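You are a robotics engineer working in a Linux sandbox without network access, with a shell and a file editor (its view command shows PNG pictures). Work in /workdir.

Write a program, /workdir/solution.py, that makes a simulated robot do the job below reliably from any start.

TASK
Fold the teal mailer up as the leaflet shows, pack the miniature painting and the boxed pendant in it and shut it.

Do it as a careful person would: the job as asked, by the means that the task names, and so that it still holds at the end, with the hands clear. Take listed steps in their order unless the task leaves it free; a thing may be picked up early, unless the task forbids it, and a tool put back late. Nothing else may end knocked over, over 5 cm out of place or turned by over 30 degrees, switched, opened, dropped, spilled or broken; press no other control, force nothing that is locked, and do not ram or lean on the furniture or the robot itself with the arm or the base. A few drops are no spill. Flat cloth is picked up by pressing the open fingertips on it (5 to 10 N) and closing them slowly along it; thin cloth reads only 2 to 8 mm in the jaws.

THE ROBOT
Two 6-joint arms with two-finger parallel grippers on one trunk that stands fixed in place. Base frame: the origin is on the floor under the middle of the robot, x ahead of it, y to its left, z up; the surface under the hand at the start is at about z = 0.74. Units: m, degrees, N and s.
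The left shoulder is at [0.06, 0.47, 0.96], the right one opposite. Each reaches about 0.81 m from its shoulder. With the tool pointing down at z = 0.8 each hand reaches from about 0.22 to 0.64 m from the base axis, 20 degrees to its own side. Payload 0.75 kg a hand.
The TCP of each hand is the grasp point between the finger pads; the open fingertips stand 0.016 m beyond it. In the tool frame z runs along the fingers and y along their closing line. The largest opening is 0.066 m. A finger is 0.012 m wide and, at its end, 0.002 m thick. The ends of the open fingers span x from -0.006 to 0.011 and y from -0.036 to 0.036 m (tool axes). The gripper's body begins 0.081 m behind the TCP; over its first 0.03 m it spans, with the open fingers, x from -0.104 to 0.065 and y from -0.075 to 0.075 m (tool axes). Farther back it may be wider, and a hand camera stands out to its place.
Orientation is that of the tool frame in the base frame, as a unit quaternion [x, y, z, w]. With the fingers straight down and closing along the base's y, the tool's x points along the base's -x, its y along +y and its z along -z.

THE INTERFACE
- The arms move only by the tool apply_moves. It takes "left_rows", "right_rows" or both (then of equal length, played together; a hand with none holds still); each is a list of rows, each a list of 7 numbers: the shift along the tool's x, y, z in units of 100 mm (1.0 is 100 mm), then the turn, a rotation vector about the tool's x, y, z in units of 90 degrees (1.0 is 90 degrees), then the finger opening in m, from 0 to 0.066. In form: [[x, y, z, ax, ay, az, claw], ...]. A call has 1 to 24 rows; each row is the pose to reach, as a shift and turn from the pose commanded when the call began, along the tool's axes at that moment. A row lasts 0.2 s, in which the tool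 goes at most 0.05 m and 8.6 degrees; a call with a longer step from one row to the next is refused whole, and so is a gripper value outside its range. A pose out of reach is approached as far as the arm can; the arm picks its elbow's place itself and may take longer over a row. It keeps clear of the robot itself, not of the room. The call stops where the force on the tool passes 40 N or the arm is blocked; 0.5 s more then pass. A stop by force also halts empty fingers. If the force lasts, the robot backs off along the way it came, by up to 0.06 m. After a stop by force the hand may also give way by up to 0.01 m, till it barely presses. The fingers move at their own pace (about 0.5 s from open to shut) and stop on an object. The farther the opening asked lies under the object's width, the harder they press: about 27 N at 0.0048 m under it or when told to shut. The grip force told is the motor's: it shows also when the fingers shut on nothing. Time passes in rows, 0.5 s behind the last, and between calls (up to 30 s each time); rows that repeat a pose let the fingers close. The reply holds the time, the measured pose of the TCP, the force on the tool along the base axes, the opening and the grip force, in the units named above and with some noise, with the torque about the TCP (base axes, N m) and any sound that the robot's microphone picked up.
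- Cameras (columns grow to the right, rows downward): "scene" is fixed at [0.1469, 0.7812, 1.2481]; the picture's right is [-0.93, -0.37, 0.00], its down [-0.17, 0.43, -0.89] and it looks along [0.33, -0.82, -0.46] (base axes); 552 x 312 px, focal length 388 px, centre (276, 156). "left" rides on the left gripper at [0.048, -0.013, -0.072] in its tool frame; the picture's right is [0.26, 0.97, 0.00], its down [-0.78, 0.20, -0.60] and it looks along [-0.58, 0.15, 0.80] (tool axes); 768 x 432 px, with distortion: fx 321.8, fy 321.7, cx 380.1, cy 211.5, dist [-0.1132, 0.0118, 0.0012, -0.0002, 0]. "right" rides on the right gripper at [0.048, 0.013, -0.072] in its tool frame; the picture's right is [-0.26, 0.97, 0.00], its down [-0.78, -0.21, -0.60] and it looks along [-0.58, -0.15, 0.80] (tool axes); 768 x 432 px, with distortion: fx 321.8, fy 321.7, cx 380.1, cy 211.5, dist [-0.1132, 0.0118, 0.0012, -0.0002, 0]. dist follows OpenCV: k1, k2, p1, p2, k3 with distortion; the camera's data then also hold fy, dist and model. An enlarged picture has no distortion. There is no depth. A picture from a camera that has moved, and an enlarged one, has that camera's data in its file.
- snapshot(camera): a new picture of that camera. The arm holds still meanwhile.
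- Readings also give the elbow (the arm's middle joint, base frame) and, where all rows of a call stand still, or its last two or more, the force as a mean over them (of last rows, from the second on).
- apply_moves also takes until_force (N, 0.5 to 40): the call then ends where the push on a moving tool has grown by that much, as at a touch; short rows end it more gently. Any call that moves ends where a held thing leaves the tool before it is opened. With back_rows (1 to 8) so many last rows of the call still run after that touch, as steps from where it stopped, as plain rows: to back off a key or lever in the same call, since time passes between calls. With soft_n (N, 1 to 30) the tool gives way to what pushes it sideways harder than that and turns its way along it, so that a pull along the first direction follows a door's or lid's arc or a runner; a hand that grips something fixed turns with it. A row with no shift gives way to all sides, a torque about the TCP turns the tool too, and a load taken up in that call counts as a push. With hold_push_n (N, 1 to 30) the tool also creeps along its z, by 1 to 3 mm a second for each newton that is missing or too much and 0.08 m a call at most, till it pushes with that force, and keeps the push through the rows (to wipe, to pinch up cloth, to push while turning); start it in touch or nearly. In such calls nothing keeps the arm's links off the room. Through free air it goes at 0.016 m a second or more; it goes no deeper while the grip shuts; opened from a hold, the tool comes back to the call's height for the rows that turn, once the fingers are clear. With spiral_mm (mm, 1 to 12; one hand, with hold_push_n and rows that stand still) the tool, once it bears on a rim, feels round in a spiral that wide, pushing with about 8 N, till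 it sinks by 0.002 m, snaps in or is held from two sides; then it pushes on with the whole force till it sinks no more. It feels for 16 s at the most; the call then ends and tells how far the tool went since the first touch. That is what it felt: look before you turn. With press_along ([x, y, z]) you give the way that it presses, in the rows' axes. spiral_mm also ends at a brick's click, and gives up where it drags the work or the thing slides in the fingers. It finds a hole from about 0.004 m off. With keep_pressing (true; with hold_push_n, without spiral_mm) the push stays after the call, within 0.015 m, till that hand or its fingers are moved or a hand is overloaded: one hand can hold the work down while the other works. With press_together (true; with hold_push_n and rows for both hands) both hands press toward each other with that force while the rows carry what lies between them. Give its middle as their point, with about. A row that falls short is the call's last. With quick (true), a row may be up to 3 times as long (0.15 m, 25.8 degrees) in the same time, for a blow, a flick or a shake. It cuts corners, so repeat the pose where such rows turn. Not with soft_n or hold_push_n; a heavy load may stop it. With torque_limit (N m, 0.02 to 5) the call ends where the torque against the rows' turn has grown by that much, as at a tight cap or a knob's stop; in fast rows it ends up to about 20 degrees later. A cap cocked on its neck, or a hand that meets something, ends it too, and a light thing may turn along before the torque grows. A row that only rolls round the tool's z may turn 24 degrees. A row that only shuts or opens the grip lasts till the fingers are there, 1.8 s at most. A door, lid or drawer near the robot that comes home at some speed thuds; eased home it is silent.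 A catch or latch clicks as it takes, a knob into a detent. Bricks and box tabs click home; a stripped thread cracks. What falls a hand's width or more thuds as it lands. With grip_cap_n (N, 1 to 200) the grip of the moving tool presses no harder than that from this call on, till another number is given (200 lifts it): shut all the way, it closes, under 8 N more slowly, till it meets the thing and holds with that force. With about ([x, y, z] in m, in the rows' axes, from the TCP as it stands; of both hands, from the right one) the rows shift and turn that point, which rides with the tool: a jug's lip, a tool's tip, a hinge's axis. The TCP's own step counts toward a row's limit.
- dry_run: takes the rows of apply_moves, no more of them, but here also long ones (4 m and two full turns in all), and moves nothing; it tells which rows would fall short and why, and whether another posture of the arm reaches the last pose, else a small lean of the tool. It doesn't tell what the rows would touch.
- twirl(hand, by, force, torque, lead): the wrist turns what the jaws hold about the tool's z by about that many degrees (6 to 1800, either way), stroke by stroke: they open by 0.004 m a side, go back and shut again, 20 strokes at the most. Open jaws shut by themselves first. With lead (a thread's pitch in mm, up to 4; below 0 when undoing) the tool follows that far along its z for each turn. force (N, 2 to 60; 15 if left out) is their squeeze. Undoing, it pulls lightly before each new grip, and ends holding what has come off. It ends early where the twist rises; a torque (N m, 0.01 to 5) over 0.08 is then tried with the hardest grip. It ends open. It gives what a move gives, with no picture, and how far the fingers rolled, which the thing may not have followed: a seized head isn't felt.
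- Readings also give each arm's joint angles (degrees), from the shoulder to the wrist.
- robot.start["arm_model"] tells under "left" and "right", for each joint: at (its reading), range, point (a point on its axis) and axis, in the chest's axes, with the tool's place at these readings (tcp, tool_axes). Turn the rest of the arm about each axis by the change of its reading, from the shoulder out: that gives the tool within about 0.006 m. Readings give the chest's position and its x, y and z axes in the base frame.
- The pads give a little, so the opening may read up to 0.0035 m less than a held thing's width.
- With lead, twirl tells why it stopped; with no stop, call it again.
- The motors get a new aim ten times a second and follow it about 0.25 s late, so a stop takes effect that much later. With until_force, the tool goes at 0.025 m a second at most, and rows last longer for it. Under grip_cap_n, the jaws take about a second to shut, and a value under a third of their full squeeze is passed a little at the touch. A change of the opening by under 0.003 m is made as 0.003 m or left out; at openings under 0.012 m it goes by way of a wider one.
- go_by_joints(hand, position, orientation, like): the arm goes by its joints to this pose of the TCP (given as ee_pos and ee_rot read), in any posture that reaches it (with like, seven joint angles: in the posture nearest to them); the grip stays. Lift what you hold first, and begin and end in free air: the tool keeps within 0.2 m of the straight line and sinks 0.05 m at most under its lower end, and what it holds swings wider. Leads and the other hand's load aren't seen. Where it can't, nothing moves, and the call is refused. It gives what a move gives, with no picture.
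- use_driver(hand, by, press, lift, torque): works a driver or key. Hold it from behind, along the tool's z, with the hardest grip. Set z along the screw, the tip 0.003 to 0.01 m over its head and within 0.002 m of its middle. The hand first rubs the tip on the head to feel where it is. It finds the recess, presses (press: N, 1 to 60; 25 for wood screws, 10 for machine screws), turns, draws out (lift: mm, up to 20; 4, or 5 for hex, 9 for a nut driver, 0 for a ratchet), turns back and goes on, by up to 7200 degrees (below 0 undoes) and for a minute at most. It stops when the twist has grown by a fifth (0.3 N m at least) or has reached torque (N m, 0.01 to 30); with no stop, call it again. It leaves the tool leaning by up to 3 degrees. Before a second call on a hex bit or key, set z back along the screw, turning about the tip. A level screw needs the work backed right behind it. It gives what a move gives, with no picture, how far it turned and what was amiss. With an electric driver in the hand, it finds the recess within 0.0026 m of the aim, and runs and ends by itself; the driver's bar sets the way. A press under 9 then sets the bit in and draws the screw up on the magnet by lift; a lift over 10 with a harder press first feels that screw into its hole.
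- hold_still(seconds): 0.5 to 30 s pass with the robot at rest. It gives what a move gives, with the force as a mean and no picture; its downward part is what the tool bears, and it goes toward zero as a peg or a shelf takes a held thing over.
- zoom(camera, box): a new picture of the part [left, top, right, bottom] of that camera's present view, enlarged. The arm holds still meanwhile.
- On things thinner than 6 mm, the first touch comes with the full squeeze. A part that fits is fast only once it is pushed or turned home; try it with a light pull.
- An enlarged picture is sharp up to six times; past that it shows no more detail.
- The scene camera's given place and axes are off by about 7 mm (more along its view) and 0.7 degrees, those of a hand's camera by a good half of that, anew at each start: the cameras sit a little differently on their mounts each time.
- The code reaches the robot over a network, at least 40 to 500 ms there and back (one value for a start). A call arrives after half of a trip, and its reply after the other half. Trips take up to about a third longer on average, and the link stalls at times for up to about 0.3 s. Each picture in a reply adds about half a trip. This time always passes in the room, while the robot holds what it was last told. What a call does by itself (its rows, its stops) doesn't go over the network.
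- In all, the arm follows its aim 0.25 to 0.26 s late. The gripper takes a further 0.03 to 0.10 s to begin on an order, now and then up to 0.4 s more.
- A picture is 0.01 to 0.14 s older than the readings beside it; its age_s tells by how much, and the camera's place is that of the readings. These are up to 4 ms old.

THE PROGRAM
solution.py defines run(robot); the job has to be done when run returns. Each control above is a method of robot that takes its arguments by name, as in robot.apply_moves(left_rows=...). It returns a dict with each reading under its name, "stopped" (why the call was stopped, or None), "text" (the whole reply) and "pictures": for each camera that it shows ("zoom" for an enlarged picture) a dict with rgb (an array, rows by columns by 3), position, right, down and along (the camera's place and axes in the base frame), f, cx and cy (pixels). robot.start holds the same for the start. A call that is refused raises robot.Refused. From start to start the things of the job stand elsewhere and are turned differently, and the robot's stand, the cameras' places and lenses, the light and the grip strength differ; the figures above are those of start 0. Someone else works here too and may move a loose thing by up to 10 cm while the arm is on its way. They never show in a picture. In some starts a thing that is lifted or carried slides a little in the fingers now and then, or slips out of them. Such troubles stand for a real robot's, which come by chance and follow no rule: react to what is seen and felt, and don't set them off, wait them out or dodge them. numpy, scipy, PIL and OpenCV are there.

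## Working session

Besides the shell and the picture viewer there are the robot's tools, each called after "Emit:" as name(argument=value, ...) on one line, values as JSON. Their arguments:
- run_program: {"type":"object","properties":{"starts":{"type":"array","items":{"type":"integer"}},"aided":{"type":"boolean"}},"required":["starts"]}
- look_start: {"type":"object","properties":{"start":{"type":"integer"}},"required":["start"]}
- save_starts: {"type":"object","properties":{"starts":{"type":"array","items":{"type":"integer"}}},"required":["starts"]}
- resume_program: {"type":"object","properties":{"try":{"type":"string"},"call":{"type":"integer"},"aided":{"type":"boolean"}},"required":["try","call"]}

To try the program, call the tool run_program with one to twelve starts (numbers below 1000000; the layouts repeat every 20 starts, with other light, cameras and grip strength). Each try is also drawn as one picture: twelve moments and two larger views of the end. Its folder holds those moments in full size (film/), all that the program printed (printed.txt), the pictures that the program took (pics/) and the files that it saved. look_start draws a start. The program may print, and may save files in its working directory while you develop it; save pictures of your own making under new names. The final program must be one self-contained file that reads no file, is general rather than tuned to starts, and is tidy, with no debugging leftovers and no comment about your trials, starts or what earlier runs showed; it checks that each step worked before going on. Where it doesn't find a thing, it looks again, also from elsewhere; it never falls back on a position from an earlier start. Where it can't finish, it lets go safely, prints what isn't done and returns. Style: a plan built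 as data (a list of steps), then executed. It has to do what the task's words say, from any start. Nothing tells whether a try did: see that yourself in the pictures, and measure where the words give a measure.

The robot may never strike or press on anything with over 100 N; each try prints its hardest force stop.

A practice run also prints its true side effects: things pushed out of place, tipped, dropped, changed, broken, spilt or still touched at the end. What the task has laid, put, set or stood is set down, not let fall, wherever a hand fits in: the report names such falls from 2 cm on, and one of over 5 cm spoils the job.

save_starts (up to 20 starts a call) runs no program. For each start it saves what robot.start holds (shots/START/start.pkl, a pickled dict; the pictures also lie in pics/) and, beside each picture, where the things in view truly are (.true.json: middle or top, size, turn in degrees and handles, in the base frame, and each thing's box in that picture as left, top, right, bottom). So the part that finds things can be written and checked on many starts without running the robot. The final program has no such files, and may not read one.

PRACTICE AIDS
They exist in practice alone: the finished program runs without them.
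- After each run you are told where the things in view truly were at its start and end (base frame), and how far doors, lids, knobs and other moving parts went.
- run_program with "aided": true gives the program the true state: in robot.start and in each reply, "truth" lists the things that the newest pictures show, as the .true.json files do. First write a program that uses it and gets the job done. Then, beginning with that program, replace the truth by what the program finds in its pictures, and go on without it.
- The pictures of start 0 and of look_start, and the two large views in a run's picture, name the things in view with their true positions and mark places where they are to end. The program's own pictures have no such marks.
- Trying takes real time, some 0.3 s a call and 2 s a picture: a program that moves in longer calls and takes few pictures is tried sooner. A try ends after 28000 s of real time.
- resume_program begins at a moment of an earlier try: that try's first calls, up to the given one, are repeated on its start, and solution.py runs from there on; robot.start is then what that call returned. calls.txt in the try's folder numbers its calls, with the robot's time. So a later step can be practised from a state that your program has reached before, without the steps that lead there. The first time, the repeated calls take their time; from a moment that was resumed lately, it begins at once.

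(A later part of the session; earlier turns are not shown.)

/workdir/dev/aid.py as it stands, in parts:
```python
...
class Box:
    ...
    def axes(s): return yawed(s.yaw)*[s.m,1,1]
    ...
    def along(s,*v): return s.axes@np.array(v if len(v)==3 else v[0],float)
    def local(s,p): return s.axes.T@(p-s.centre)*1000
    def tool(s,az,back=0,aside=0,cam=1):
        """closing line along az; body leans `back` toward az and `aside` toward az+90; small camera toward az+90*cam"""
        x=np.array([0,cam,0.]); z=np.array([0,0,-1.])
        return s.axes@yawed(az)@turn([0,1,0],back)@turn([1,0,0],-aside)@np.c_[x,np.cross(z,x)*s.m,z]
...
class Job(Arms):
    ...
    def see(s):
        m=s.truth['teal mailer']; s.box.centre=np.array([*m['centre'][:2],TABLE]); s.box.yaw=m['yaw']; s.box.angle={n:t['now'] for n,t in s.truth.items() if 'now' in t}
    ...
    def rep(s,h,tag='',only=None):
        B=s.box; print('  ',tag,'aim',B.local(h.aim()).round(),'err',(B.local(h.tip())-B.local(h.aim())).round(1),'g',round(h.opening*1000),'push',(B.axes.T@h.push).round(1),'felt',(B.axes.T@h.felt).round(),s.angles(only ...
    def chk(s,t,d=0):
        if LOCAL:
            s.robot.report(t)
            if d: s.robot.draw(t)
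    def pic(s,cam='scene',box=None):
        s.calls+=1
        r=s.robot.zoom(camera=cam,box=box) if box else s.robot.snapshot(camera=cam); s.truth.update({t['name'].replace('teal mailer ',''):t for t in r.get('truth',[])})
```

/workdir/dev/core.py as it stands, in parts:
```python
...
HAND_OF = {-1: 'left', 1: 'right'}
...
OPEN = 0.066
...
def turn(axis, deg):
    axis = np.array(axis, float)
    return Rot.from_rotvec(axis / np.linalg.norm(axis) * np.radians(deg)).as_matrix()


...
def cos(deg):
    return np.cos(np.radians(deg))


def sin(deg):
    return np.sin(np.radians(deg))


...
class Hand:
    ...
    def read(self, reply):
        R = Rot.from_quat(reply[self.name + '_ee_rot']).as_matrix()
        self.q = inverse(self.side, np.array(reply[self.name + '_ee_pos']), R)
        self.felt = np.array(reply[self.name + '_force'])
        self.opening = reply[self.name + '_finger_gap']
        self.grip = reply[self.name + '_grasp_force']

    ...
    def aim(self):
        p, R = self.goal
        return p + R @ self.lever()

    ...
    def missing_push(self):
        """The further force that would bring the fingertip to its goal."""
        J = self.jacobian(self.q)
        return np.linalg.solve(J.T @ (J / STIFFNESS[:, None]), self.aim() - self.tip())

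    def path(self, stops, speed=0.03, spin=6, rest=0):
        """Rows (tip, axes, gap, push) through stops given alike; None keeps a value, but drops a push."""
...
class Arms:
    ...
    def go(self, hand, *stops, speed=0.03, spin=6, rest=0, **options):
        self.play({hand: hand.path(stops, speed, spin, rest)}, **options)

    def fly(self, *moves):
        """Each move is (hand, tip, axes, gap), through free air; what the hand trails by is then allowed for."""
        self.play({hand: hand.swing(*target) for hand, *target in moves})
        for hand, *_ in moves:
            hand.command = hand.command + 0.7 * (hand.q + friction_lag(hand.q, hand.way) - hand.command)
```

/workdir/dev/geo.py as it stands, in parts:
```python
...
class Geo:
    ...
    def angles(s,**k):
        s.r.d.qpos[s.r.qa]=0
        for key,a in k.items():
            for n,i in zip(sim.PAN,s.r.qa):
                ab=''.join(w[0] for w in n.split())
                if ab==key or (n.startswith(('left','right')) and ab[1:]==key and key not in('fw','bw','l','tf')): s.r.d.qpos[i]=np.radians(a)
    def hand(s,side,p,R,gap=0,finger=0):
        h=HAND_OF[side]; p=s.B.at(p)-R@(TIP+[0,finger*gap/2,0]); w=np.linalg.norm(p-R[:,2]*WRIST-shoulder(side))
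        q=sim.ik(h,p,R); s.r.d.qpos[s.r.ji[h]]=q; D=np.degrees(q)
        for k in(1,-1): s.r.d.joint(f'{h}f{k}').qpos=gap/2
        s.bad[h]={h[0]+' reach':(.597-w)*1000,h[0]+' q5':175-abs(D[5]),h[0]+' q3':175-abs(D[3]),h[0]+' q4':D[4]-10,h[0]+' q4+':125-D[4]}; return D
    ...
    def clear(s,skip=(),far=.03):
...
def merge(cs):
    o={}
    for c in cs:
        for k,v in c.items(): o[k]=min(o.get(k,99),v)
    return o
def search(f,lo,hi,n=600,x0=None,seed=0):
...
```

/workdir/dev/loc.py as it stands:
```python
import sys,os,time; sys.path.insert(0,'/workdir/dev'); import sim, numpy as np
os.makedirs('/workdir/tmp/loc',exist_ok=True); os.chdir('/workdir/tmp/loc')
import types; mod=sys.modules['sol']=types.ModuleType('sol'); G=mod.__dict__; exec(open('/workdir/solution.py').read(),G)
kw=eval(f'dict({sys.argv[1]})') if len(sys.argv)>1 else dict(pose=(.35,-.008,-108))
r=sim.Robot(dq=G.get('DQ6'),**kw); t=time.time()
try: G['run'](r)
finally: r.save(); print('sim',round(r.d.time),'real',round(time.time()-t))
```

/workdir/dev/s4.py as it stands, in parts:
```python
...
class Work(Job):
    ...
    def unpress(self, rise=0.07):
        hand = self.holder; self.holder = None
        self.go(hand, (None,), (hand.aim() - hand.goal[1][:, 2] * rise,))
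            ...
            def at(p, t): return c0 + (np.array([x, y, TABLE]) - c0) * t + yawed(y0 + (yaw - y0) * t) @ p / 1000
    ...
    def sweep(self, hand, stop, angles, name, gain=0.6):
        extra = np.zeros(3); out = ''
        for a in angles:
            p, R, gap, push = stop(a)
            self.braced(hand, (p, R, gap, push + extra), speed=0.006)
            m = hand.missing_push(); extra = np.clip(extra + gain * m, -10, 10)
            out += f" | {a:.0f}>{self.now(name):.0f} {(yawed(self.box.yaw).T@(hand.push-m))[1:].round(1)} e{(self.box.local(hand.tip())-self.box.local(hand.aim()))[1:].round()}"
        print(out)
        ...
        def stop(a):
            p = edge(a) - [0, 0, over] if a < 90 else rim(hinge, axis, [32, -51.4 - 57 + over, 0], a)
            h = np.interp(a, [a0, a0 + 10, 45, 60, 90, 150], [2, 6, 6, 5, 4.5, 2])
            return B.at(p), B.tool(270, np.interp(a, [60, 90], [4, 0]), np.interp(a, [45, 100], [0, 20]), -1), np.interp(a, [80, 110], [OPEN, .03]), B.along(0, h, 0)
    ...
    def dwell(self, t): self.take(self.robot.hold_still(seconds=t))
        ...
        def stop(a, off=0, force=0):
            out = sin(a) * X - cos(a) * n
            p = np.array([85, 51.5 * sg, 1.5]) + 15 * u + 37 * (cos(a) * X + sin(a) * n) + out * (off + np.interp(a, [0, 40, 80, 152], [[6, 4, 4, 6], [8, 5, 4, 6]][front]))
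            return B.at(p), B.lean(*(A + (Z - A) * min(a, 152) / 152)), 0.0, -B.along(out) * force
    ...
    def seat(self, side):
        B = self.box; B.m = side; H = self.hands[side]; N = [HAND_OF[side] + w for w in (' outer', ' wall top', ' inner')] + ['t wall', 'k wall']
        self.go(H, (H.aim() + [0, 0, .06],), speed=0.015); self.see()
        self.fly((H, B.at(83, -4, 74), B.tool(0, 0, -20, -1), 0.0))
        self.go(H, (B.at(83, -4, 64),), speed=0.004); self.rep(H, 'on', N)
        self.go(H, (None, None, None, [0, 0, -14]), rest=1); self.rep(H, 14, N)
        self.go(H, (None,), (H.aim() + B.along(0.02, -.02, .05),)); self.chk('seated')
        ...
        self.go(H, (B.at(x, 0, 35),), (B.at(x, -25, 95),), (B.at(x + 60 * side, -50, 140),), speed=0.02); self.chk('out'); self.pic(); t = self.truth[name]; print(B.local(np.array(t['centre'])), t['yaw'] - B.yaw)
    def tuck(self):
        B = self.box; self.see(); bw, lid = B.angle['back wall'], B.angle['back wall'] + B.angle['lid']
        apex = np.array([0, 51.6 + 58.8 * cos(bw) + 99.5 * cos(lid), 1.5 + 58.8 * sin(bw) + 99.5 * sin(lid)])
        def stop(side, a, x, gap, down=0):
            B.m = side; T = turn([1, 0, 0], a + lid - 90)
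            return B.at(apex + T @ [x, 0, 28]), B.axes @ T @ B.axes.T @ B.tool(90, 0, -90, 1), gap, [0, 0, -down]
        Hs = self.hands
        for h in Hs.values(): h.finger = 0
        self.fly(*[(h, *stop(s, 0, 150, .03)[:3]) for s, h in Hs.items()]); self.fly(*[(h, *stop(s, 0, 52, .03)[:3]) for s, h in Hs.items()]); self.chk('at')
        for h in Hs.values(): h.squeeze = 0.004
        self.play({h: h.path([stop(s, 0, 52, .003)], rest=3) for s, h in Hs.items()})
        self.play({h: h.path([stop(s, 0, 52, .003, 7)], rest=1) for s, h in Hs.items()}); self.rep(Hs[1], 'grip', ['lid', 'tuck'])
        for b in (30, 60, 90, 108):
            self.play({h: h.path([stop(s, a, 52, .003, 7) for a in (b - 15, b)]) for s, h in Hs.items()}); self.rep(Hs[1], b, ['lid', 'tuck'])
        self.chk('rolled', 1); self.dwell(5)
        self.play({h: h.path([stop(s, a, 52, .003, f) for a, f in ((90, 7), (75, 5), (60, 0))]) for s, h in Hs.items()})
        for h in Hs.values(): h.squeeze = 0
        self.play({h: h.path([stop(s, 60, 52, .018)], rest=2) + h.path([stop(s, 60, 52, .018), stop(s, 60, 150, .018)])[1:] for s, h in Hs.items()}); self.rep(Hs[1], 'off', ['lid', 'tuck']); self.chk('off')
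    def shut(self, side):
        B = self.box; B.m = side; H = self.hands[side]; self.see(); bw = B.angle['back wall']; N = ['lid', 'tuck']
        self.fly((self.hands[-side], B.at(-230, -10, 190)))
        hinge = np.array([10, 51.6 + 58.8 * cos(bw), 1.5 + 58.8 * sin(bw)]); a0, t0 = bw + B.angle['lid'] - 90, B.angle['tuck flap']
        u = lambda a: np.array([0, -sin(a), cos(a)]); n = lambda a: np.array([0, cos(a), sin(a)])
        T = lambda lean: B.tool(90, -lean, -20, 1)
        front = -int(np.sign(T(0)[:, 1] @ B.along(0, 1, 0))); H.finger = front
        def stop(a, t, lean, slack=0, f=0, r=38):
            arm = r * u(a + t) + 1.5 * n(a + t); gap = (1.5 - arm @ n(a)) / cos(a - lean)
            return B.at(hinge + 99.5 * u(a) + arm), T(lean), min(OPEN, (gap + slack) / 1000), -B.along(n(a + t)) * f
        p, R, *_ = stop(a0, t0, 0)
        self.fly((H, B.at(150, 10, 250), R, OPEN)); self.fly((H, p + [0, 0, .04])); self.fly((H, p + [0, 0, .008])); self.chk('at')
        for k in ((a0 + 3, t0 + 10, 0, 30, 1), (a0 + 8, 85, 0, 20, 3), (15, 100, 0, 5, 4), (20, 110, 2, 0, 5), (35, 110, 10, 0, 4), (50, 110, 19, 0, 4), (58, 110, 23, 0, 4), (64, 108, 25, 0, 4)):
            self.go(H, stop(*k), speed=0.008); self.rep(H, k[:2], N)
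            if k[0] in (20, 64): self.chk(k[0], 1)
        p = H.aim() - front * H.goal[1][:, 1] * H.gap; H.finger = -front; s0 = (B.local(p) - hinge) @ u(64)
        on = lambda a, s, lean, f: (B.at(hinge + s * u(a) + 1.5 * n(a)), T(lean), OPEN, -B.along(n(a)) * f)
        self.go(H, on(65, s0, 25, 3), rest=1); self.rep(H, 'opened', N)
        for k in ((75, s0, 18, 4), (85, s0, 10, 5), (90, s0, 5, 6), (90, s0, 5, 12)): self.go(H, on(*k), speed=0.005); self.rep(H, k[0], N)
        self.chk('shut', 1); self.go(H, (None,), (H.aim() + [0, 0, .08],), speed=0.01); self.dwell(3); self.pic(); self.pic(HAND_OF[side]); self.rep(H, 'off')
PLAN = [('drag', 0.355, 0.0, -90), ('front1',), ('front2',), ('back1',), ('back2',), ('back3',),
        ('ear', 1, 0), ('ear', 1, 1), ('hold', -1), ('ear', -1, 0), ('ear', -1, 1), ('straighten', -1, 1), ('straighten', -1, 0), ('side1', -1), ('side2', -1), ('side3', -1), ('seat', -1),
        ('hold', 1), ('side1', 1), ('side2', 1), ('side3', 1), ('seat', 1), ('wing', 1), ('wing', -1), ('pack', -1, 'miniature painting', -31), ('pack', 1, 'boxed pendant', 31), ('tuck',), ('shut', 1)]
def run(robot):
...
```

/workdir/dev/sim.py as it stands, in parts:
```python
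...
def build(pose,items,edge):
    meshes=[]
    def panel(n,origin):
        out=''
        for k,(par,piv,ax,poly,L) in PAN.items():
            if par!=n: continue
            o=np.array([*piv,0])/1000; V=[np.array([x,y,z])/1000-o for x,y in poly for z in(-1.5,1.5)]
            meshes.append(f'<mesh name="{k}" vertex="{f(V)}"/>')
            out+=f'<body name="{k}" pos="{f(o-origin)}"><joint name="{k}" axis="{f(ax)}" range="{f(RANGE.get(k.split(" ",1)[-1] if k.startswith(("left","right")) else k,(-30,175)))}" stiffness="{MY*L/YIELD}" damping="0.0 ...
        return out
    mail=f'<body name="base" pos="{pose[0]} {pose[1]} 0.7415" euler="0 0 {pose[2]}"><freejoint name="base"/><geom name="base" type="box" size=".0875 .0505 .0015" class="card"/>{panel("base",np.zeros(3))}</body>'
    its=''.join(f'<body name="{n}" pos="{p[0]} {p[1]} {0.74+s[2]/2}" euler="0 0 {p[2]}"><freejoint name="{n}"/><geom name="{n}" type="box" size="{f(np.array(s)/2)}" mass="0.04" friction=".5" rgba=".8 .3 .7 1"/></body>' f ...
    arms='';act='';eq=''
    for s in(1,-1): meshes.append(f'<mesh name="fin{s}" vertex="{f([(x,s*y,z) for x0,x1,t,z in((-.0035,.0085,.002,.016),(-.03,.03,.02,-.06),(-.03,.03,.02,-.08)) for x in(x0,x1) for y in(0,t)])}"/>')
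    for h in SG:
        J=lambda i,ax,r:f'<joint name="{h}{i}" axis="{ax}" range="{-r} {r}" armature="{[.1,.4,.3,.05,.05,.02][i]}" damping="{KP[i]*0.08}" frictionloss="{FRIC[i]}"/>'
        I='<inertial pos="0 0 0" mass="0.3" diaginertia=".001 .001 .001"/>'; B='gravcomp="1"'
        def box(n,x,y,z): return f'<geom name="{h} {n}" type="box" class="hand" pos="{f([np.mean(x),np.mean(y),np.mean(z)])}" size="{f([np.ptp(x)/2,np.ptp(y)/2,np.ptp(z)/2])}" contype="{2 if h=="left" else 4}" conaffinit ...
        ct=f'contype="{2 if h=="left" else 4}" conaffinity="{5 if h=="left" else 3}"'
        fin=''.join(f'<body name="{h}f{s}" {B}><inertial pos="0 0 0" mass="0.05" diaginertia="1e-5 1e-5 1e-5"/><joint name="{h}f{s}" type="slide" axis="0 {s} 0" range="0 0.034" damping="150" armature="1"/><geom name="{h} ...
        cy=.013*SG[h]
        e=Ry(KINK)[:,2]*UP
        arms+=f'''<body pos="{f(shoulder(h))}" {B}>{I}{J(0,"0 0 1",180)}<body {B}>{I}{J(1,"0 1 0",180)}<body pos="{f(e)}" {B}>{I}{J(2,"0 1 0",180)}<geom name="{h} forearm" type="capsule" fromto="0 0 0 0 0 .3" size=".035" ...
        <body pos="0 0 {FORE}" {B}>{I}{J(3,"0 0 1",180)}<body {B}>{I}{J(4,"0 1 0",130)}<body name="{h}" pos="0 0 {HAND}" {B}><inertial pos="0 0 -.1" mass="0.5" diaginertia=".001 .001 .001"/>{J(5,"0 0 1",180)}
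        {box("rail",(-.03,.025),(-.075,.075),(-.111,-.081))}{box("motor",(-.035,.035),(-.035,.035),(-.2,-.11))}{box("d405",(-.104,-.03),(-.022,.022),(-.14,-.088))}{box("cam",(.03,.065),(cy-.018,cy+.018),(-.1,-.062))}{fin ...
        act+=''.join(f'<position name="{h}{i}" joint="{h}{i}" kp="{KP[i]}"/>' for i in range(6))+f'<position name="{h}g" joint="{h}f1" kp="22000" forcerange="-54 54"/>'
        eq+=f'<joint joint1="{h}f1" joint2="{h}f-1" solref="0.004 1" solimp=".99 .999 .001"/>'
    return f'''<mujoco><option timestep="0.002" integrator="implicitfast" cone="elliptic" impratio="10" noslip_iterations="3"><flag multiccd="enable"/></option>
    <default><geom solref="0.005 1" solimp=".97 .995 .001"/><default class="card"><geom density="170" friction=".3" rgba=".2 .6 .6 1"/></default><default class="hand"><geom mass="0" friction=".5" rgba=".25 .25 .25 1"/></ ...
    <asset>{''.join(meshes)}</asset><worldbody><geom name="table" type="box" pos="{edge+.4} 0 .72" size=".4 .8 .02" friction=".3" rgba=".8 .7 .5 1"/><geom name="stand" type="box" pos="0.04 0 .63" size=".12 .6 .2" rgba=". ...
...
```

View /workdir/tmp/s.png

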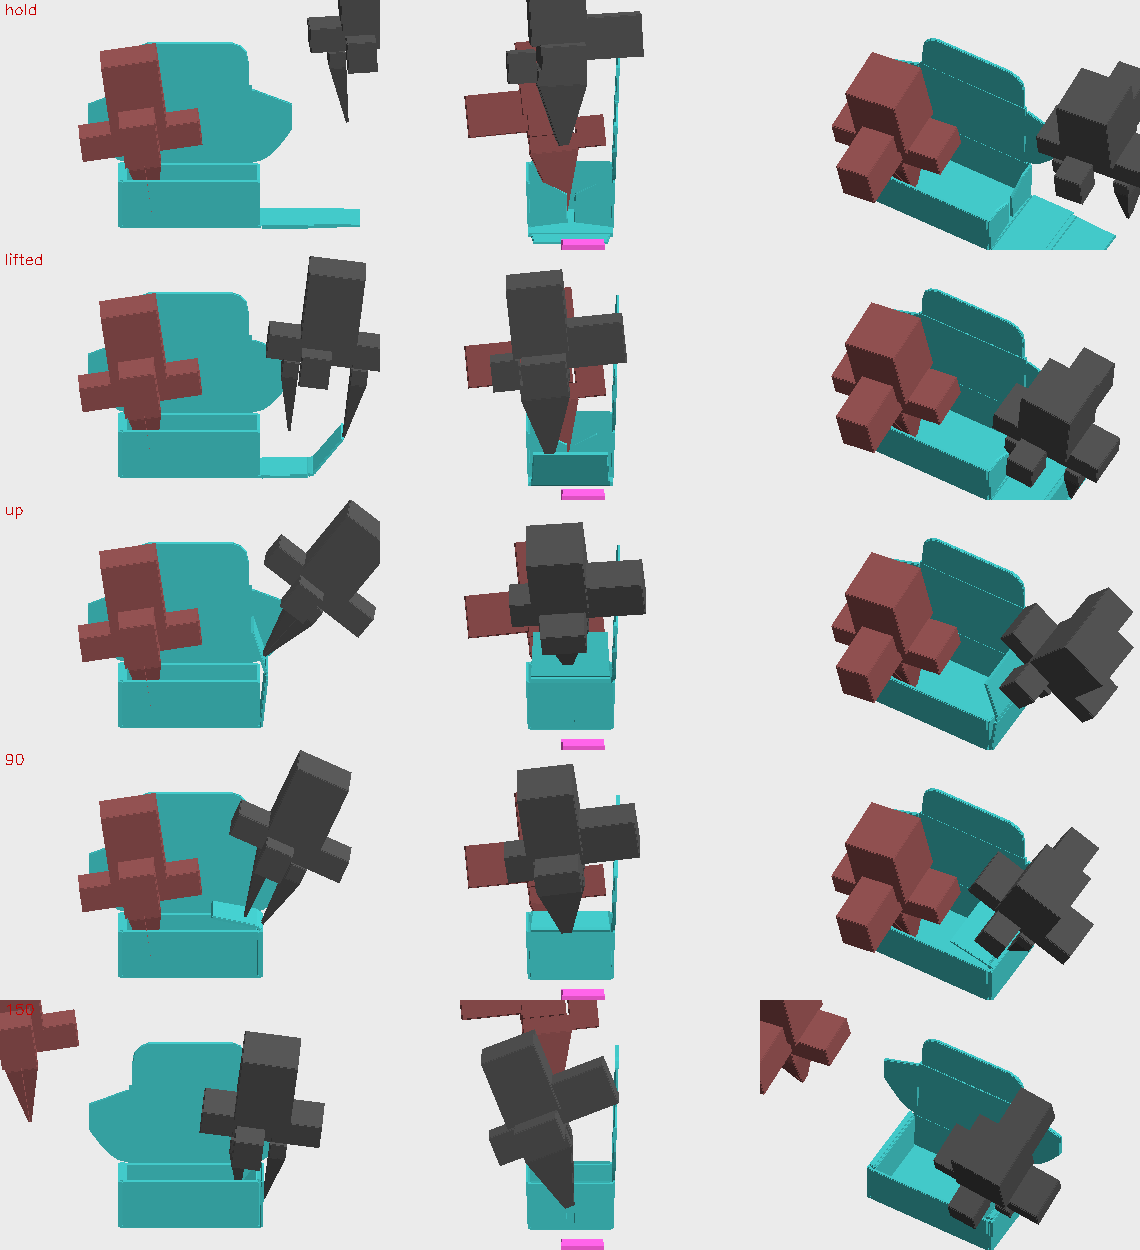

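```bash
cd /workdir; python3 - <<'E'
s=open('dev/s4.py').read()
s=s.replace("T = lambda lean: B.tool(90, -lean, -20, 1)","T = lambda lean: B.tool(90, -lean, -15, -1)")
s=s.replace("min(OPEN, (gap + slack) / 1000), -B.along(n(a + t)) * f","min(OPEN, (gap + slack) / 1000), np.array([0, 0, -f])")
s=s.replace("""        for k in ((a0 + 3, t0 + 10, 0, 30, 1), (a0 + 8, 85, 0, 20, 3), (15, 100, 0, 5, 4), (20, 110, 2, 0, 5), (35, 110, 10, 0, 4), (50, 110, 19, 0, 4), (58, 110, 23, 0, 4), (64, 108, 25, 0, 4)):
            self.go(H, stop(*k), speed=0.008); self.rep(H, k[:2], N)
""","""        extra = np.zeros(3)
        for k in ((a0 + 3, t0 + 10, 0, 30, 1), (a0 + 6, 85, 0, 10, 3), (10, 100, 0, 0, 5), (12, 112, 0, 0, 6), (20, 114, 2, 0, 6), (35, 114, 10, 0, 5), (48, 114, 19, 0, 4), (56, 112, 23, 0, 4), (63, 108, 25, 0, 4)):
            p, R, gap, push = stop(*k); self.go(H, (p, R, gap, push + extra), speed=0.008); self.rep(H, np.round(k[:2]), N); extra = np.clip(extra + 0.5 * H.missing_push(), -5, 5)
""").replace("if k[0] in (20, 64)","if k[0] in (20, 63)").replace("@ u(64)","@ u(63)")
s=s.replace("B.at(83, -4, 74), B.tool(0, 0, -20, -1)","B.at(83, -10, 74), B.tool(0, 0, -27, -1)").replace("self.go(H, (B.at(83, -4, 64),), speed=0.004)","self.go(H, (B.at(83, -10, 64),), speed=0.004)").replace("self.go(H, (H.aim() + [0, 0, .06],), speed=0.015); self.see()","self.go(H, (H.aim() + B.along(0, -.01, .06),), speed=0.015); self.see()")
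open('dev/s4.py','w').write(s)
E
cat dev/core.py dev/aid.py dev/s4.py > solution.py
SOFT=.9 FROM=27 python3 dev/loc.py "pose=(.36,0,-91),items=((.36,.3,-91),(.36,-.3,-91)),angles={'front wall':88,'back wall':88,'ear':90,'outer wall':90,'wall top':90,'inner wall':90,'lid wing':93,'tuck flap':55}" 2>&1 | sed 's/bw=88 fw=88 lbe=90 lfe=90 liw=90//; s/rbe=90 rfe=90 riw=90//' | tail -32
```

```text
    at touch [] near [] 
   [ 1. 65.] aim [ 10.  18. 177.] err [2.1 2.5 0.6] g 65 push [ 0.  0. -1.] felt [0. 0. 1.] [360.   0.] y-91 t0 llw=93 l=2 rlw=93 tf=59
   [ 4. 85.] aim [ 10.   8. 162.] err [1.5 1.5 1.4] g 49 push [-0.5 -0.  -3.4] felt [ 1. -0.  4.] [360.   0.] y-91 t0 llw=93 l=7 rlw=93 tf=78
   [ 10 100] aim [ 10.   0. 147.] err [-0.6 -1.8  1.5] g 40 push [-1.3  0.2 -6.1] felt [ 2. -2.  7.] [362.   2.] y-91 t0 llw=93 l=16 rlw=93 tf=95
   [ 12 112] aim [ 10.   1. 138.] err [-2.2 -7.  -9.9] g 38 push [-1.9  0.8 -7.9] felt [-0. -1.  3.] [391.   4.] y-90 t0 llw=93 l=39 rlw=93 tf=76
   [ 20 114] aim [ 10.  -9. 128.] err [ 1.7  2.9 -0.6] g 39 push [-0.   0.6 -3.7] felt [-1.  0.  2.] [396.   0.] y-90 t0 llw=93 l=41 rlw=93 tf=68
    20 touch ['r:tuck flap'] near [] 
   [ 35 114] aim [ 10. -24. 110.] err [ 2.3  3.8 -0. ] g 41 push [ 0.   0.2 -2.4] felt [0. 0. 2.] [396.   0.] y-90 t0 llw=93 l=50 rlw=93 tf=67
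   [ 48 114] aim [ 10. -34.  91.] err [0.9 2.4 0.9] g 42 push [-0.3 -0.2 -1.5] felt [1. 0. 2.] [395.   2.] y-89 t1 llw=93 l=60 rlw=93 tf=64
   [ 56 112] aim [ 10. -38.  79.] err [ 1.   1.6 -2. ] g 45 push [-0.5 -0.4 -1.8] felt [0. 1. 2.] [395.   2.] y-89 t1 llw=93 l=68 rlw=93 tf=59
   [ 63 108] aim [ 10. -43.  68.] err [ 0.8  1.8 -0.6] g 49 push [ 0.5 -1.2 -0.4] felt [0. 1. 2.] [395.   2.] y-89 t0 llw=93 l=72 rlw=93 tf=56
    63 touch ['r:tuck flap', 'r:lid'] near [] 
   opened aim [10.  0. 87.] err [ 0.   0.4 -1.7] g 67 push [ 0.  -1.3 -2.7] felt [-0.  1.  4.] [389.   2.] y-90 t0 llw=93 l=73 rlw=93 tf=51
   75 aim [10. -3. 77.] err [-0.7 -0.6 -1.2] g 68 push [ 0.  -1.  -3.9] felt [ 1. -0.  5.] [388.   2.] y-90 t0 llw=93 l=80 rlw=93 tf=33
   85 aim [10. -6. 67.] err [-1.1 -1.1 -1.6] g 67 push [ 0.  -0.4 -5. ] felt [ 0. -1.  6.] [388.   3.] y-90 t0 llw=93 l=87 rlw=93 tf=12
   90 aim [10. -6. 62.] err [-2.3  0.   2.8] g 68 push [ 0. -0. -6.] felt [ 2. -2. 11.] [389.   3.] y-90 t0 llw=93 l=88 rlw=93 tf=6
   90 aim [10. -6. 62.] err [-2.3 -0.   2.6] g 68 push [  0.  -0. -12.] felt [ 1. -2. 17.] [389.   3.] y-90 t0 llw=93 l=88 rlw=93 tf=6
    shut touch ['r:lid', 'r:tuck flap'] near [] 
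   off aim [ 10.  -6. 142.] err [1.4 3.1 0.6] g 66 push [0. 0. 0.] felt [0. 0. 0.] [374.  -2.] y-93 t0 bw=90 fw=88 lbe=90 lfe=90 liw=90 llw=93 low=90 lwt=90 l=49  rlw=93 row=90 rwt=90 tf=55
== step 28 done, call 22, t 25 [374.  -2.] y-93 t0 bw=90 fw=88 lbe=90 lfe=90 liw=90 llw=93 low=90 lwt=90 l=49  rlw=93 row=90 rwt=90 tf=55
sim 25 real 2
```

```bash
cd /workdir; python3 - <<'E'
s=open('dev/s4.py').read()
i=s.index("    def tuck(self):"); j=s.index("PLAN = [")
s=s[:i]+'''    def track(self, H, stops, N, gain=0.5, speed=0.008):
        extra = np.zeros(3)
        for tag, (p, R, gap, push) in stops:
            self.go(H, (p, R, gap, push + extra), speed=speed); self.rep(H, tag, N); extra = np.clip(extra + gain * H.missing_push(), -4, 4)
    def tuck(self, side):
        B = self.box; B.m = side; H, G = self.hands[side], self.hands[-side]; self.see(); N = ['lid', 'tuck']
        R = B.tool(180, 38, 0, 1); G.finger = H.finger = 0
        self.fly((G, B.at(-130, -20, 130), R, 0.0), (H, B.at(170, 20, 240), B.tool(90, 0, -28, -1), .03)); self.fly((G, B.at(-88, -18, 72)))
        self.go(G, (B.at(-86, -18, 62),), speed=0.004); self.go(G, (None, None, None, [0, 0, -18]), rest=1); self.holder = G; self.rep(G, 'hold', N); self.chk('hold'); self.see()
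        bw, lid = B.angle['back wall'], B.angle['back wall'] + B.angle['lid']
        apex = np.array([12, 51.6 + 58.8 * cos(bw) + 99.5 * cos(lid), 1.5 + 58.8 * sin(bw) + 99.5 * sin(lid)])
        def stop(a, r, gap):
            T = turn([1, 0, 0], a + lid - 90)
            return B.at(apex + T @ [(r - 22) * .5, 0, r]), B.axes @ T @ B.axes.T @ B.tool(90, 0, -28, -1), gap, np.zeros(3)
        self.fly((H, *stop(0, 75, .03)[:3])); self.fly((H, *stop(0, 22, .03)[:3])); self.chk('at')
        H.squeeze = 0.004; self.go(H, stop(0, 22, .003), rest=3); self.rep(H, 'grip', N)
        for b in (30, 60, 90): self.go(H, *[stop(a, 22, .003) for a in (b - 20, b - 10, b)]); self.rep(H, b, N)
        self.chk('rolled', 1); self.dwell(4)
        self.go(H, *[stop(a, 22, .003) for a in (80, 70, 60, 50)]); H.squeeze = 0
        self.go(H, stop(50, 22, .02), rest=1); self.go(H, stop(50, 75, .02)); self.rep(H, 'off', N); self.chk('off')
    def wedge(self, a, t, lean, slack=0, f=0, r=40):
        B = self.box; bw = B.angle['back wall']; hinge = np.array([10, 51.6 + 58.8 * cos(bw), 1.5 + 58.8 * sin(bw)])
        u = lambda a: np.array([0, -sin(a), cos(a)]); n = lambda a: np.array([0, cos(a), sin(a)])
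        arm = r * u(a + t) + 1.5 * n(a + t); gap = (1.5 - arm @ n(a)) / cos(a - lean)
        return B.at(hinge + 99.5 * u(a) + arm), B.tool(90, -lean, -15, -1), min(OPEN, (gap + slack) / 1000), np.array([0, 0, -f])
    def tuck2(self, side):
        B = self.box; B.m = side; H = self.hands[side]; self.see(); N = ['lid', 'tuck']; a0, t0 = B.angle['back wall'] + B.angle['lid'] - 90, B.angle['tuck flap']
        p, R, *_ = self.wedge(a0, t0, 0); H.finger = -int(np.sign(R[:, 1] @ B.along(0, 1, 0)))
        self.fly((H, p + B.along(0.01, -.02, .05), R, OPEN)); self.fly((H, p + [0, 0, .008])); self.chk('at')
        self.track(H, [(k[:2], self.wedge(*k)) for k in ((2, 60, 0, 30, 1.5), (2, 80, 0, 15, 4), (0, 100, 0, 4, 5), (0, 118, 0, 1, 4), (0, 135, 0, 0, 2), (0, 150, 0, 0, 0, 48), (0, 168, 0, 0, 0, 58))], N)
        self.chk('pinched', 1); self.dwell(6); self.rep(H, 'dwell', N)
        self.go(H, *[self.wedge(*k) for k in ((0, 150, 0, 0, 0, 48), (0, 135, 0), (0, 116, 0))], speed=0.008); self.rep(H, 'eased', N)
    def shut(self, side):
        B = self.box; B.m = side; H = self.hands[side]; N = ['lid', 'tuck']; bw = B.angle['back wall']; hinge = np.array([10, 51.6 + 58.8 * cos(bw), 1.5 + 58.8 * sin(bw)])
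        u = lambda a: np.array([0, -sin(a), cos(a)]); n = lambda a: np.array([0, cos(a), sin(a)])
        self.track(H, [(k[:2], self.wedge(*k)) for k in ((10, 116, 0, 0, 1), (22, 116, 2, 0, 2), (35, 114, 10, 0, 3), (48, 112, 19, 0, 3), (56, 110, 23, 0, 3), (62, 108, 25, 0, 3))], N); self.chk('entry', 1)
        p = H.aim() - H.finger * H.goal[1][:, 1] * H.gap; H.finger *= -1; s0 = (B.local(p) - hinge) @ u(62)
        on = lambda a, s, lean, f: (B.at(hinge + s * u(a) + 1.5 * n(a)), B.tool(90, -lean, -15, -1), OPEN, -B.along(n(a)) * f)
        self.track(H, [(k[0], on(*k)) for k in ((65, s0, 22, 3), (75, s0, 15, 4), (85, s0, 8, 5), (90, s0, 4, 6))], N, speed=0.005)
        self.go(H, on(90, s0, 4, 14)); self.rep(H, 'pressed', N)
        self.chk('shut', 1); self.go(H, (None,), (H.aim() + [0, 0, .08],), speed=0.01); self.unpress(); self.dwell(3); self.pic(); self.pic(HAND_OF[side]); self.rep(H, 'off')
'''+s[j:]
s=s.replace("('tuck',), ('shut', 1)","('tuck', 1), ('tuck2', 1), ('shut', 1)")
open('dev/s4.py','w').write(s)
m=open('dev/sim.py').read()
m=m.replace('''<default class="card"><geom density="170"''','''<default class="card"><geom solimp=".995 .9995 .0005" density="170"''').replace('''<default class="hand"><geom mass="0"''','''<default class="hand"><geom solimp=".995 .9995 .0005" mass="0"''')
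open('dev/sim.py','w').write(m)
E
cat dev/core.py dev/aid.py dev/s4.py > solution.py
SOFT=.9 FROM=26 python3 dev/loc.py "pose=(.36,0,-91),items=((.36,.3,-91),(.36,-.3,-91)),angles={'front wall':88,'back wall':88,'ear':90,'outer wall':90,'wall top':90,'inner wall':90,'lid wing':93}" 2>&1 | sed 's/bw=88 fw=88 lbe=90 lfe=90 liw=90//; s/rbe=90 rfe=90 riw=90//; s/llw=93//; s/rlw=93//' | tail -42
```

```text
   hold aim [-86. -18.  62.] err [-0.3  0.6  0.2] g -1 push [  0.   0. -18.] felt [-3. -2. 19.] [360.  -0.] y-91 t0  
    hold touch ['l:left wall top'] near [] 
    at touch ['l:left wall top'] near [] 
   grip aim [ 12.  57. 182.] err [-0.   0.1 -2.4] g 1 push [0. 0. 0.] felt [-0.  1. -1.] [360.  -0.] y-91 t0  
   30 aim [ 12.  46. 179.] err [-0.8  0.1  4.9] g 0 push [0. 0. 0.] felt [ 0. -1.  1.] [410.  -2.] y-92 t10  l=9  tf=8
   60 aim [ 12.  38. 171.] err [0.5 0.8 1.8] g 1 push [0. 0. 0.] felt [-3.  0. -1.] [509.  -5.] y-91 t57  
   90 aim [ 12.  35. 160.] err [-1.  -0.2  0.9] g 1 push [0. 0. 0.] felt [ 0.  0. -2.] [546.  -3.] y-90 t82   tf=4
    rolled touch ['r:tuck flap', 'l:left wall top', 'l:left outer wall'] near ['right cam|tuck flap 11', 'left rail|tuck flap 19'] 
   off aim [ 39.   1. 210.] err [0.1 0.2 1.6] g 20 push [0. 0. 0.] felt [0. 0. 0.] [511.   6.] y-83 t27  
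    off touch ['r:tuck flap'] near ['right cam|tuck flap 14'] 
== step 27 done, call 14, t 23 [511.   6.] y-83 t27 bw=91 fw=88 lbe=90 lfe=90 liw=90  low=90 lwt=87   row=90 rwt=87
TROUBLE the right hand cannot reach [ 0.573 -0.008  1.006]
== step 99 done, call 14, t 23 [511.   6.] y-83 t27 bw=91 fw=88 lbe=90 lfe=90 liw=90  low=90 lwt=87   row=90 rwt=87
sim 23 real 3
```

```bash
cd /workdir; sed 's/for b in (30, 60, 90): self.go(H, \*\[stop(a, 22, .003) for a in (b - 20, b - 10, b)\]); self.rep(H, b, N)/for b in (5, 10, 15, 20, 30): self.go(H, stop(b, 22, .003)); self.rep(H, b, N); self.rep(G); self.chk(b, b>12)\n        raise Trouble()/' dev/s4.py > tmp/t.py; cat dev/core.py dev/aid.py tmp/t.py > solution.py
SOFT=.9 FROM=26 python3 dev/loc.py "pose=(.36,0,-91),items=((.36,.3,-91),(.36,-.3,-91)),angles={'front wall':88,'back wall':88,'ear':90,'outer wall':90,'wall top':90,'inner wall':90,'lid wing':93}" 2>&1 | sed 's/bw=88 fw=88 lbe=90 lfe=90 liw=90//; s/rbe=90 rfe=90 riw=90//; s/llw=93//; s/rlw=93//' | tail -42
```

```text
   hold aim [-86. -18.  62.] err [-0.3  0.6  0.2] g -1 push [  0.   0. -18.] felt [-3. -2. 19.] [360.  -0.] y-91 t0  
    hold touch ['l:left wall top'] near [] 
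    at touch ['l:left wall top'] near [] 
   grip aim [ 12.  57. 182.] err [-0.   0.1 -2.4] g 1 push [0. 0. 0.] felt [-0.  1. -1.] [360.  -0.] y-91 t0  
   5 aim [ 12.  55. 182.] err [-0.2 -3.1 -1.6] g 2 push [0. 0. 0.] felt [-2. -2. -6.] [360.  -1.] y-91 t0   tf=3
    aim [-86. -18.  62.] err [-0.2  0.8 -0.1] g -1 push [  0.   0. -18.] felt [-2. -2. 22.] [360.  -1.] y-91 t0 bw=88 fw=88 lbe=90 lfe=90 liw=89  low=90 lwt=92   row=90 rwt=90 tf=3
    5 touch ['r:tuck flap', 'l:left wall top'] near [] 
   10 aim [ 12.  53. 181.] err [-0.3 -0.8  3.5] g 2 push [0. 0. 0.] felt [-0.  1.  0.] [380.  -1.] y-91 t4  l=2  tf=2
    aim [-86. -18.  62.] err [ -4.8  -2.6 -15.1] g -1 push [  0.   0. -18.] felt [0. 0. 0.] [380.  -1.] y-91 t4 bw=91 fw=88 lbe=91 lfe=91 liw=90  low=90 lwt=90 l=2   row=90 rwt=90 tf=2
    10 touch ['r:tuck flap'] near [] 
   15 aim [ 12.  52. 181.] err [-0.3  0.1  4.2] g 0 push [0. 0. 0.] felt [-5.  1.  1.] [390.  -1.] y-92 t6  l=4  tf=2
    aim [-86. -18.  62.] err [ -4.8  -2.6 -15.1] g -1 push [  0.   0. -18.] felt [0. 0. 0.] [390.  -1.] y-92 t6 bw=91 fw=88 lbe=91 lfe=90 liw=90  low=90 lwt=90 l=4   row=90 rwt=90 tf=2
    15 touch ['r:tuck flap', 'l:left outer wall'] near [] 
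   20 aim [ 12.  50. 181.] err [-0.2  0.5  4.5] g 1 push [0. 0. 0.] felt [-0. -0.  0.] [400.  -2.] y-91 t9  l=5  tf=4
    aim [-86. -18.  62.] err [ -5.   -2.5 -15.2] g -1 push [  0.   0. -18.] felt [0. 0. 0.] [400.  -2.] y-91 t9 bw=92 fw=88 lbe=90 lfe=90 liw=90  low=89 lwt=88 l=5   row=90 rwt=87 tf=4
    20 touch ['r:tuck flap'] near [] 
   30 aim [ 12.  46. 179.] err [-0.7  1.   5.6] g 3 push [0. 0. 0.] felt [ 0. -0.  1.] [420.  -2.] y-92 t15  l=8  tf=4
    aim [-86. -18.  62.] err [ -5.   -2.5 -15.3] g -1 push [  0.   0. -18.] felt [0. 0. 0.] [420.  -2.] y-92 t15 bw=92 fw=88 lbe=90 lfe=90 liw=90  low=89 lwt=87 l=8   row=90 rwt=87 tf=4
    30 touch ['r:tuck flap'] near ['right cam|tuck flap 19'] 
TROUBLE 
== step 99 done, call 12, t 14 [420.  -2.] y-92 t15 bw=92 fw=88 lbe=90 lfe=90 liw=90  low=89 lwt=87 l=8   row=90 rwt=87 tf=4
sim 14 real 2
```

```bash
cd /workdir; cat > tmp/g7.py <<'E'
import sys; sys.path.insert(0,'dev'); from geo import *
G=Geo(.36); B=G.B
for cam in(1,-1):
  def f(x):
    cs=[]; G.hand(-1,[-85,x[0],x[1]],B.tool(0,0,x[2],1),.01)
    for a in(0,45,70,90):
        G.angles(fw=88,bw=88,fe=90,be=90,ow=90,wt=90,iw=90,l=8,lw=93,tf=a); T=turn([1,0,0],a+6); apex=np.array([x[3],53.7-99.5*sin(6),60.3+99.5*cos(6)])
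        G.hand(1,apex+T@[0,0,22],B.axes@T@B.axes.T@B.tool(90,0,-x[4],cam),.003)
        cs.append(G.clear(['right finger&tuck','left finger&left outer','left finger&left inner','left finger&wall top','left finger&ear']))
    return merge(cs)
  print(cam); search(f,[-30,32,-45,0,10],[-5,42,-15,40,55],500)
E
python3 tmp/g7.py
```

```text
1
-0.4 [ -5.  40. -24.  40.  38.] ['r q4 8', 'left cam|tuck flap 8', 'right rail|right wall top 13', 'right rail|front wall 13', 'right rail|right outer wall 14', 'left finger1|front wall 15']
-1.0 [-10.  42. -29.  13.  33.] ['left finger1|front wall 8', 'r q4 9', 'left finger-1|front wall 10', 'left cam|tuck flap 10', 'right finger-1|right lid wing 11', 'right rail|right wall top 12']
-1.3 [-12.  38. -26.  19.  34.] ['left finger1|front wall 7', 'r q4 8', 'right finger-1|right lid wing 9', 'left finger-1|front wall 9', 'right rail|right wall top 12', 'left cam|tuck flap 13']
-1
-1.0 [ -5.  40. -24.  40.  36.] ['r q4 8', 'left cam|tuck flap 8', 'right finger1|right lid wing 9', 'right rail|right wall top 13', 'right rail|front wall 13', 'right rail|right outer wall 14']
-1.4 [-13.  42. -28.  15.  37.] ['left cam|left lid wing 6', 'r q4 7', 'left finger-1|front wall 9', 'right finger1|right lid wing 10', 'left cam|tuck flap 11', 'right rail|right wall top 12']
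-1.9 [ -5.  41. -32.   5.  35.] ['left cam|left lid wing 5', 'r q4 8', 'left finger-1|front wall 10', 'left cam|tuck flap 11', 'left rail|right d405 12', 'right rail|right wall top 12']
```

```bash
cd /workdir; python3 - <<'E'
s=open('dev/s4.py').read()
i=s.index("    def tuck(self, side):"); j=s.index("    def wedge(")
s=s[:i]+'''    def tuck(self, side):
        B = self.box; B.m = side; H, G = self.hands[side], self.hands[-side]; self.see(); N = ['lid', 'tuck']
        R = B.tool(0, 0, -29, 1); G.finger = H.finger = 0
        self.fly((G, B.at(-110, -50, 120), R, 0.03), (H, B.at(170, 20, 200), B.tool(90, 0, -90, 1), .03)); self.fly((G, B.at(-85, -30, 76)))
        self.go(G, (B.at(-85, -10, 40),), speed=0.012); G.squeeze = 0.007; self.go(G, (None, None, .01), rest=3)
        self.go(G, (None, None, None, [0, 0, -10]), rest=1); self.holder = G; self.rep(G, 'hold', N); self.chk('hold'); self.see()
        bw, lid = B.angle['back wall'], B.angle['back wall'] + B.angle['lid']
        hinge = np.array([0, 51.6 + 58.8 * cos(bw), 1.5 + 58.8 * sin(bw)])
        def stop(a, x, gap):
            tilt = lid - 90 + min(6, a / 3); T = turn([1, 0, 0], a + tilt)
            return B.at(hinge + turn([1, 0, 0], tilt) @ [0, 0, 99.5] + T @ [x, 0, 27]), B.axes @ T @ B.axes.T @ B.tool(90, 0, -90, 1), gap, np.zeros(3)
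        self.fly((H, *stop(0, 100, .03)[:3])); self.fly((H, *stop(0, 50, .03)[:3])); self.chk('at')
        H.squeeze = 0.004; self.go(H, stop(0, 50, .003), rest=3); self.rep(H, 'grip', N)
        for b in (33, 66, 99): self.go(H, *[stop(a, 50, .003) for a in (b - 22, b - 11, b)]); self.rep(H, b, N)
        self.chk('rolled', 1); self.dwell(3)
        self.go(H, *[stop(a, 50, .003) for a in (85, 70, 55)]); H.squeeze = 0
        self.go(H, stop(55, 50, .016), rest=1); self.go(H, stop(55, 130, .016)); self.rep(H, 'off', N); self.chk('off')
    def ungrip(self):
        B = self.box; G = self.holder; self.holder = None; G.squeeze = 0
        self.go(G, (None,), (None, None, .03), rest=1); self.go(G, (B.at(-85, -30, 76),), (B.at(-150, -60, 130),), speed=0.02)
'''+s[j:]
s=s.replace("""        self.fly((H, p + B.along(0.01, -.02, .05), R, OPEN)); self.fly""","""        self.fly((H, B.at(130, 15, 240), R, OPEN)); self.fly((H, p + B.along(0.01, 0, .05))); self.fly""")
s=s.replace("""        self.track(H, [(k[:2], self.wedge(*k)) for k in ((10, 116, 0, 0, 1), (22, 116, 2, 0, 2), (35,""","""        self.track(H, [(k[:2], self.wedge(*k)) for k in ((10, 116, 0, 0, 1), (20, 116, 2, 0, 2))], N); self.ungrip(); self.rep(H, 'alone', N)
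        self.track(H, [(k[:2], self.wedge(*k)) for k in ((35,""").replace("speed=0.01); self.unpress(); self.dwell(3)","speed=0.01); self.dwell(3)")
open('dev/s4.py','w').write(s)
E
cat dev/core.py dev/aid.py dev/s4.py > solution.py
SOFT=.9 FROM=26 python3 dev/loc.py "pose=(.36,0,-91),items=((.36,.3,-91),(.36,-.3,-91)),angles={'front wall':88,'back wall':88,'ear':90,'outer wall':90,'wall top':90,'inner wall':90,'lid wing':93}" 2>&1 | sed 's/bw=88 fw=88 lbe=90 lfe=90 liw=90//; s/rbe=90 rfe=90 riw=90//; s/llw=93//; s/rlw=93//' | tail -48
```

```text
   hold aim [-85. -10.  40.] err [-0.2  0.1 -0.7] g 10 push [  0.   0. -10.] felt [-0. -1. 10.] [360.  -0.] y-91 t0  
    hold touch ['l:left outer wall', 'l:left inner wall'] near ['left cam|left lid wing 4'] 
    at touch ['l:left outer wall', 'l:left inner wall'] near ['left cam|left lid wing 4'] 
   grip aim [ 50.  57. 187.] err [-1.2 -0.2 -1.6] g 0 push [0. 0. 0.] felt [-1.  2. -1.] [360.  -1.] y-91 t1  
   33 aim [ 50.  30. 181.] err [-4.2 -7.2 -0.2] g 0 push [0. 0. 0.] felt [-6. -1. -7.] [363.  -7.] y-91 t3  l=5  tf=28
   66 aim [ 50.  20. 169.] err [ -8.3 -13.9  -2.3] g 2 push [0. 0. 0.] felt [-14.  -1.  -1.] [364.  -3.] y-90 t1  l=13 rlw=102 tf=53
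   99 aim [ 50.  20. 153.] err [-14.9 -24.2  -2.8] g 3 push [0. 0. 0.] felt [-10.  -6.  -4.] [378.   3.] y-88 t6  l=34 rlw=113 tf=67
    rolled touch ['r:tuck flap', 'l:left outer wall', 'l:left inner wall', 'r:lid', 'r:right lid wing', 'l:left lid wing'] near ['left rail|tuck flap 0', 'left motor|tuck flap 2', 'left cam|left lid wing 2', 'left cam|tuck flap 10', 'left cam|lid 11'] 
   off aim [130.  23. 173.] err [2.  2.2 0.8] g 16 push [0. 0. 0.] felt [0. 0. 0.] [368.  -1.] y-90 t3  l=13  tf=37
    off touch ['l:front wall', 'r:tuck flap', 'r:right lid wing', 'l:left outer wall', 'l:left inner wall'] near ['left cam|left lid wing 4', 'left cam|tuck flap 10', 'left motor|tuck flap 10', 'left rail|tuck flap 17', 'left cam|lid 19'] 
== step 27 done, call 16, t 29 [368.  -1.] y-90 t3 bw=89 fw=84 lbe=90 lfe=90 liw=92  low=89 lwt=89 l=13   row=90 rwt=89 tf=37
    at touch ['l:front wall', 'l:left outer wall', 'l:left inner wall'] near ['left cam|left lid wing 3'] 
   (2, 60) aim [ 10.  14. 180.] err [ 1.   1.3 -1.6] g 65 push [ 0.   0.  -1.5] felt [0. 0. 0.] [367.   0.] y-90 t1  l=13  tf=37
   (2, 80) aim [ 10.  10. 167.] err [ 0.9 -0.4  1.3] g 56 push [ 0.2 -0.3 -3.4] felt [-0.  0.  0.] [366.   0.] y-90 t0  l=15  tf=38
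   (0, 100) aim [ 10.  13. 154.] err [0.8 1.  3. ] g 45 push [-0.9  0.4 -5.2] felt [-0.  0.  1.] [366.   1.] y-90 t0  l=20  tf=37
   (0, 118) aim [ 10.  17. 142.] err [-3.  -3.2  6.8] g 39 push [-1.7  0.8 -5.5] felt [ 2. -3. 11.] [369.   3.] y-89 t0  l=33  tf=37
   (0, 135) aim [ 10.  23. 133.] err [-9.2 -8.4 12.8] g 31 push [-2.6  1.8 -6. ] felt [ 3. -6. 15.] [375.   7.] y-88 t0  l=39  tf=37
   (0, 150) aim [ 10.  27. 119.] err [-13.3  -6.7  26.3] g 27 push [-3.   3.2 -4. ] felt [ 5. -7. 22.] [380.  11.] y-88 t0  l=40  tf=37
   (0, 168) aim [ 10.  39. 103.] err [ 1.9 11.1  0.5] g 15 push [-3.5  4.  -4. ] felt [0. 0. 0.] [368.   3.] y-90 t0  l=17  tf=37
    pinched touch ['l:front wall', 'l:left outer wall', 'l:left inner wall', 'r:tuck flap', 'r:lid', 'l:left lid wing'] near ['left motor|tuck flap 2', 'left cam|left lid wing 2', 'right rail|tuck flap 7', 'left cam|tuck flap 8', 'left cam|lid 8'] 
   dwell aim [ 10.  39. 103.] err [ 1.9 11.1  0.4] g 15 push [-3.5  4.  -4. ] felt [0. 0. 0.] [365.   1.] y-90 t0  l=17  tf=37
   eased aim [ 10.  16. 144.] err [-0.2  1.9  6.8] g 38 push [0. 0. 0.] felt [ 0.  0. -0.] [365.   1.] y-90 t0  l=18  tf=37
== step 28 done, call 29, t 53 [365.   1.] y-90 t0 bw=92 fw=85 lbe=90 lfe=90 liw=93  low=90 lwt=88 l=18   row=90 rwt=87 tf=37
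   (10, 116) aim [ 10.   2. 136.] err [2.9 9.  9. ] g 39 push [ 0.  0. -1.] felt [-0.  4.  5.] [363.  -0.] y-91 t0  l=22  tf=37
   (20, 116) aim [ 10. -10. 126.] err [ 8.5 18.9  8.9] g 40 push [-0.8 -0.6 -5.3] felt [1. 5. 6.] [357.  -3.] y-92 t0 llw=94 l=22  tf=37
   alone aim [ 10. -10. 126.] err [-2.8 -2.3  6.5] g 40 push [-0.8 -0.6 -5.3] felt [0. 0. 0.] [325.  40.] y-101 t0 llw=92 l=17  tf=37
   (35, 114) aim [ 10. -26. 108.] err [1.2 0.1 0.8] g 43 push [ 0.  0. -3.] felt [0. 0. 0.] [315.  40.] y-104 t0  l=19  tf=37
   (48, 112) aim [ 10. -37.  90.] err [0.5 0.3 0.8] g 45 push [-1.2  0.6 -3.9] felt [0. 0. 1.] [300.  42.] y-110 t0  l=24  tf=40
   (56, 110) aim [ 10. -41.  77.] err [-0.4  0.1  0.8] g 47 push [-1.8  1.  -4.6] felt [0. 0. 1.] [300.  42.] y-110 t0  l=33  tf=44
   (62, 108) aim [ 10. -44.  68.] err [-0.3  3.9  3.5] g 50 push [-1.9  1.  -5. ] felt [1. 0. 7.] [299.  44.] y-111 t0  l=37  tf=47
    entry touch ['l:front wall', 'l:left outer wall', 'l:left inner wall', 'r:lid', 'l:left lid wing'] near ['right rail|tuck flap -1', 'left cam|left lid wing -0', 'left rail|tuck flap -0', 'left motor|tuck flap 0', 'left cam|tuck flap 3'] 
   65 aim [10.  0. 86.] err [2.2 5.8 3.2] g 65 push [ 0.  -1.3 -2.7] felt [ 1.  3. 12.] [283.  51.] y-112 t0  l=36  tf=42
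   75 aim [10. -4. 77.] err [ 1.3 -1.3 -2.6] g 66 push [-0.4 -1.6 -5. ] felt [0. 1. 3.] [266.  54.] y-113 t0  l=32  tf=38
   85 aim [10. -6. 67.] err [ 1.4 -4.1 -6.2] g 66 push [-0.7 -0.7 -5.4] felt [0. 0. 0.] [258.  52.] y-114 t0  l=27  tf=41
   90 aim [10. -6. 62.] err [ 1.8 -1.3 -4.4] g 66 push [-0.4 -0.2 -4.1] felt [0. 0. 0.] [257.  51.] y-114 t0  l=27  tf=42
   pressed aim [10. -6. 62.] err [  6.3  -3.2 -15.7] g 66 push [  0.  -0. -14.] felt [0. 0. 0.] [257.  51.] y-114 t0  l=27  tf=42
    shut touch ['r:lid', 'l:tuck flap'] near ['right rail|tuck flap -0', 'right rail|lid -0', 'right rail|right lid wing 5', 'left rail|right d405 18'] 
   off aim [ 10.  -6. 142.] err [-0.3  1.2  5.2] g 66 push [0. 0. 0.] felt [0. 0. 0.] [257.  51.] y-114 t0 bw=92 fw=88 lbe=90 lfe=90 liw=90  low=90 lwt=87 l=27   row=89 rwt=87 tf=42
== step 29 done, call 46, t 71 [257.  51.] y-114 t0 bw=92 fw=88 lbe=90 lfe=90 liw=90  low=90 lwt=87 l=27   row=89 rwt=87 tf=42
sim 71 real 8
```

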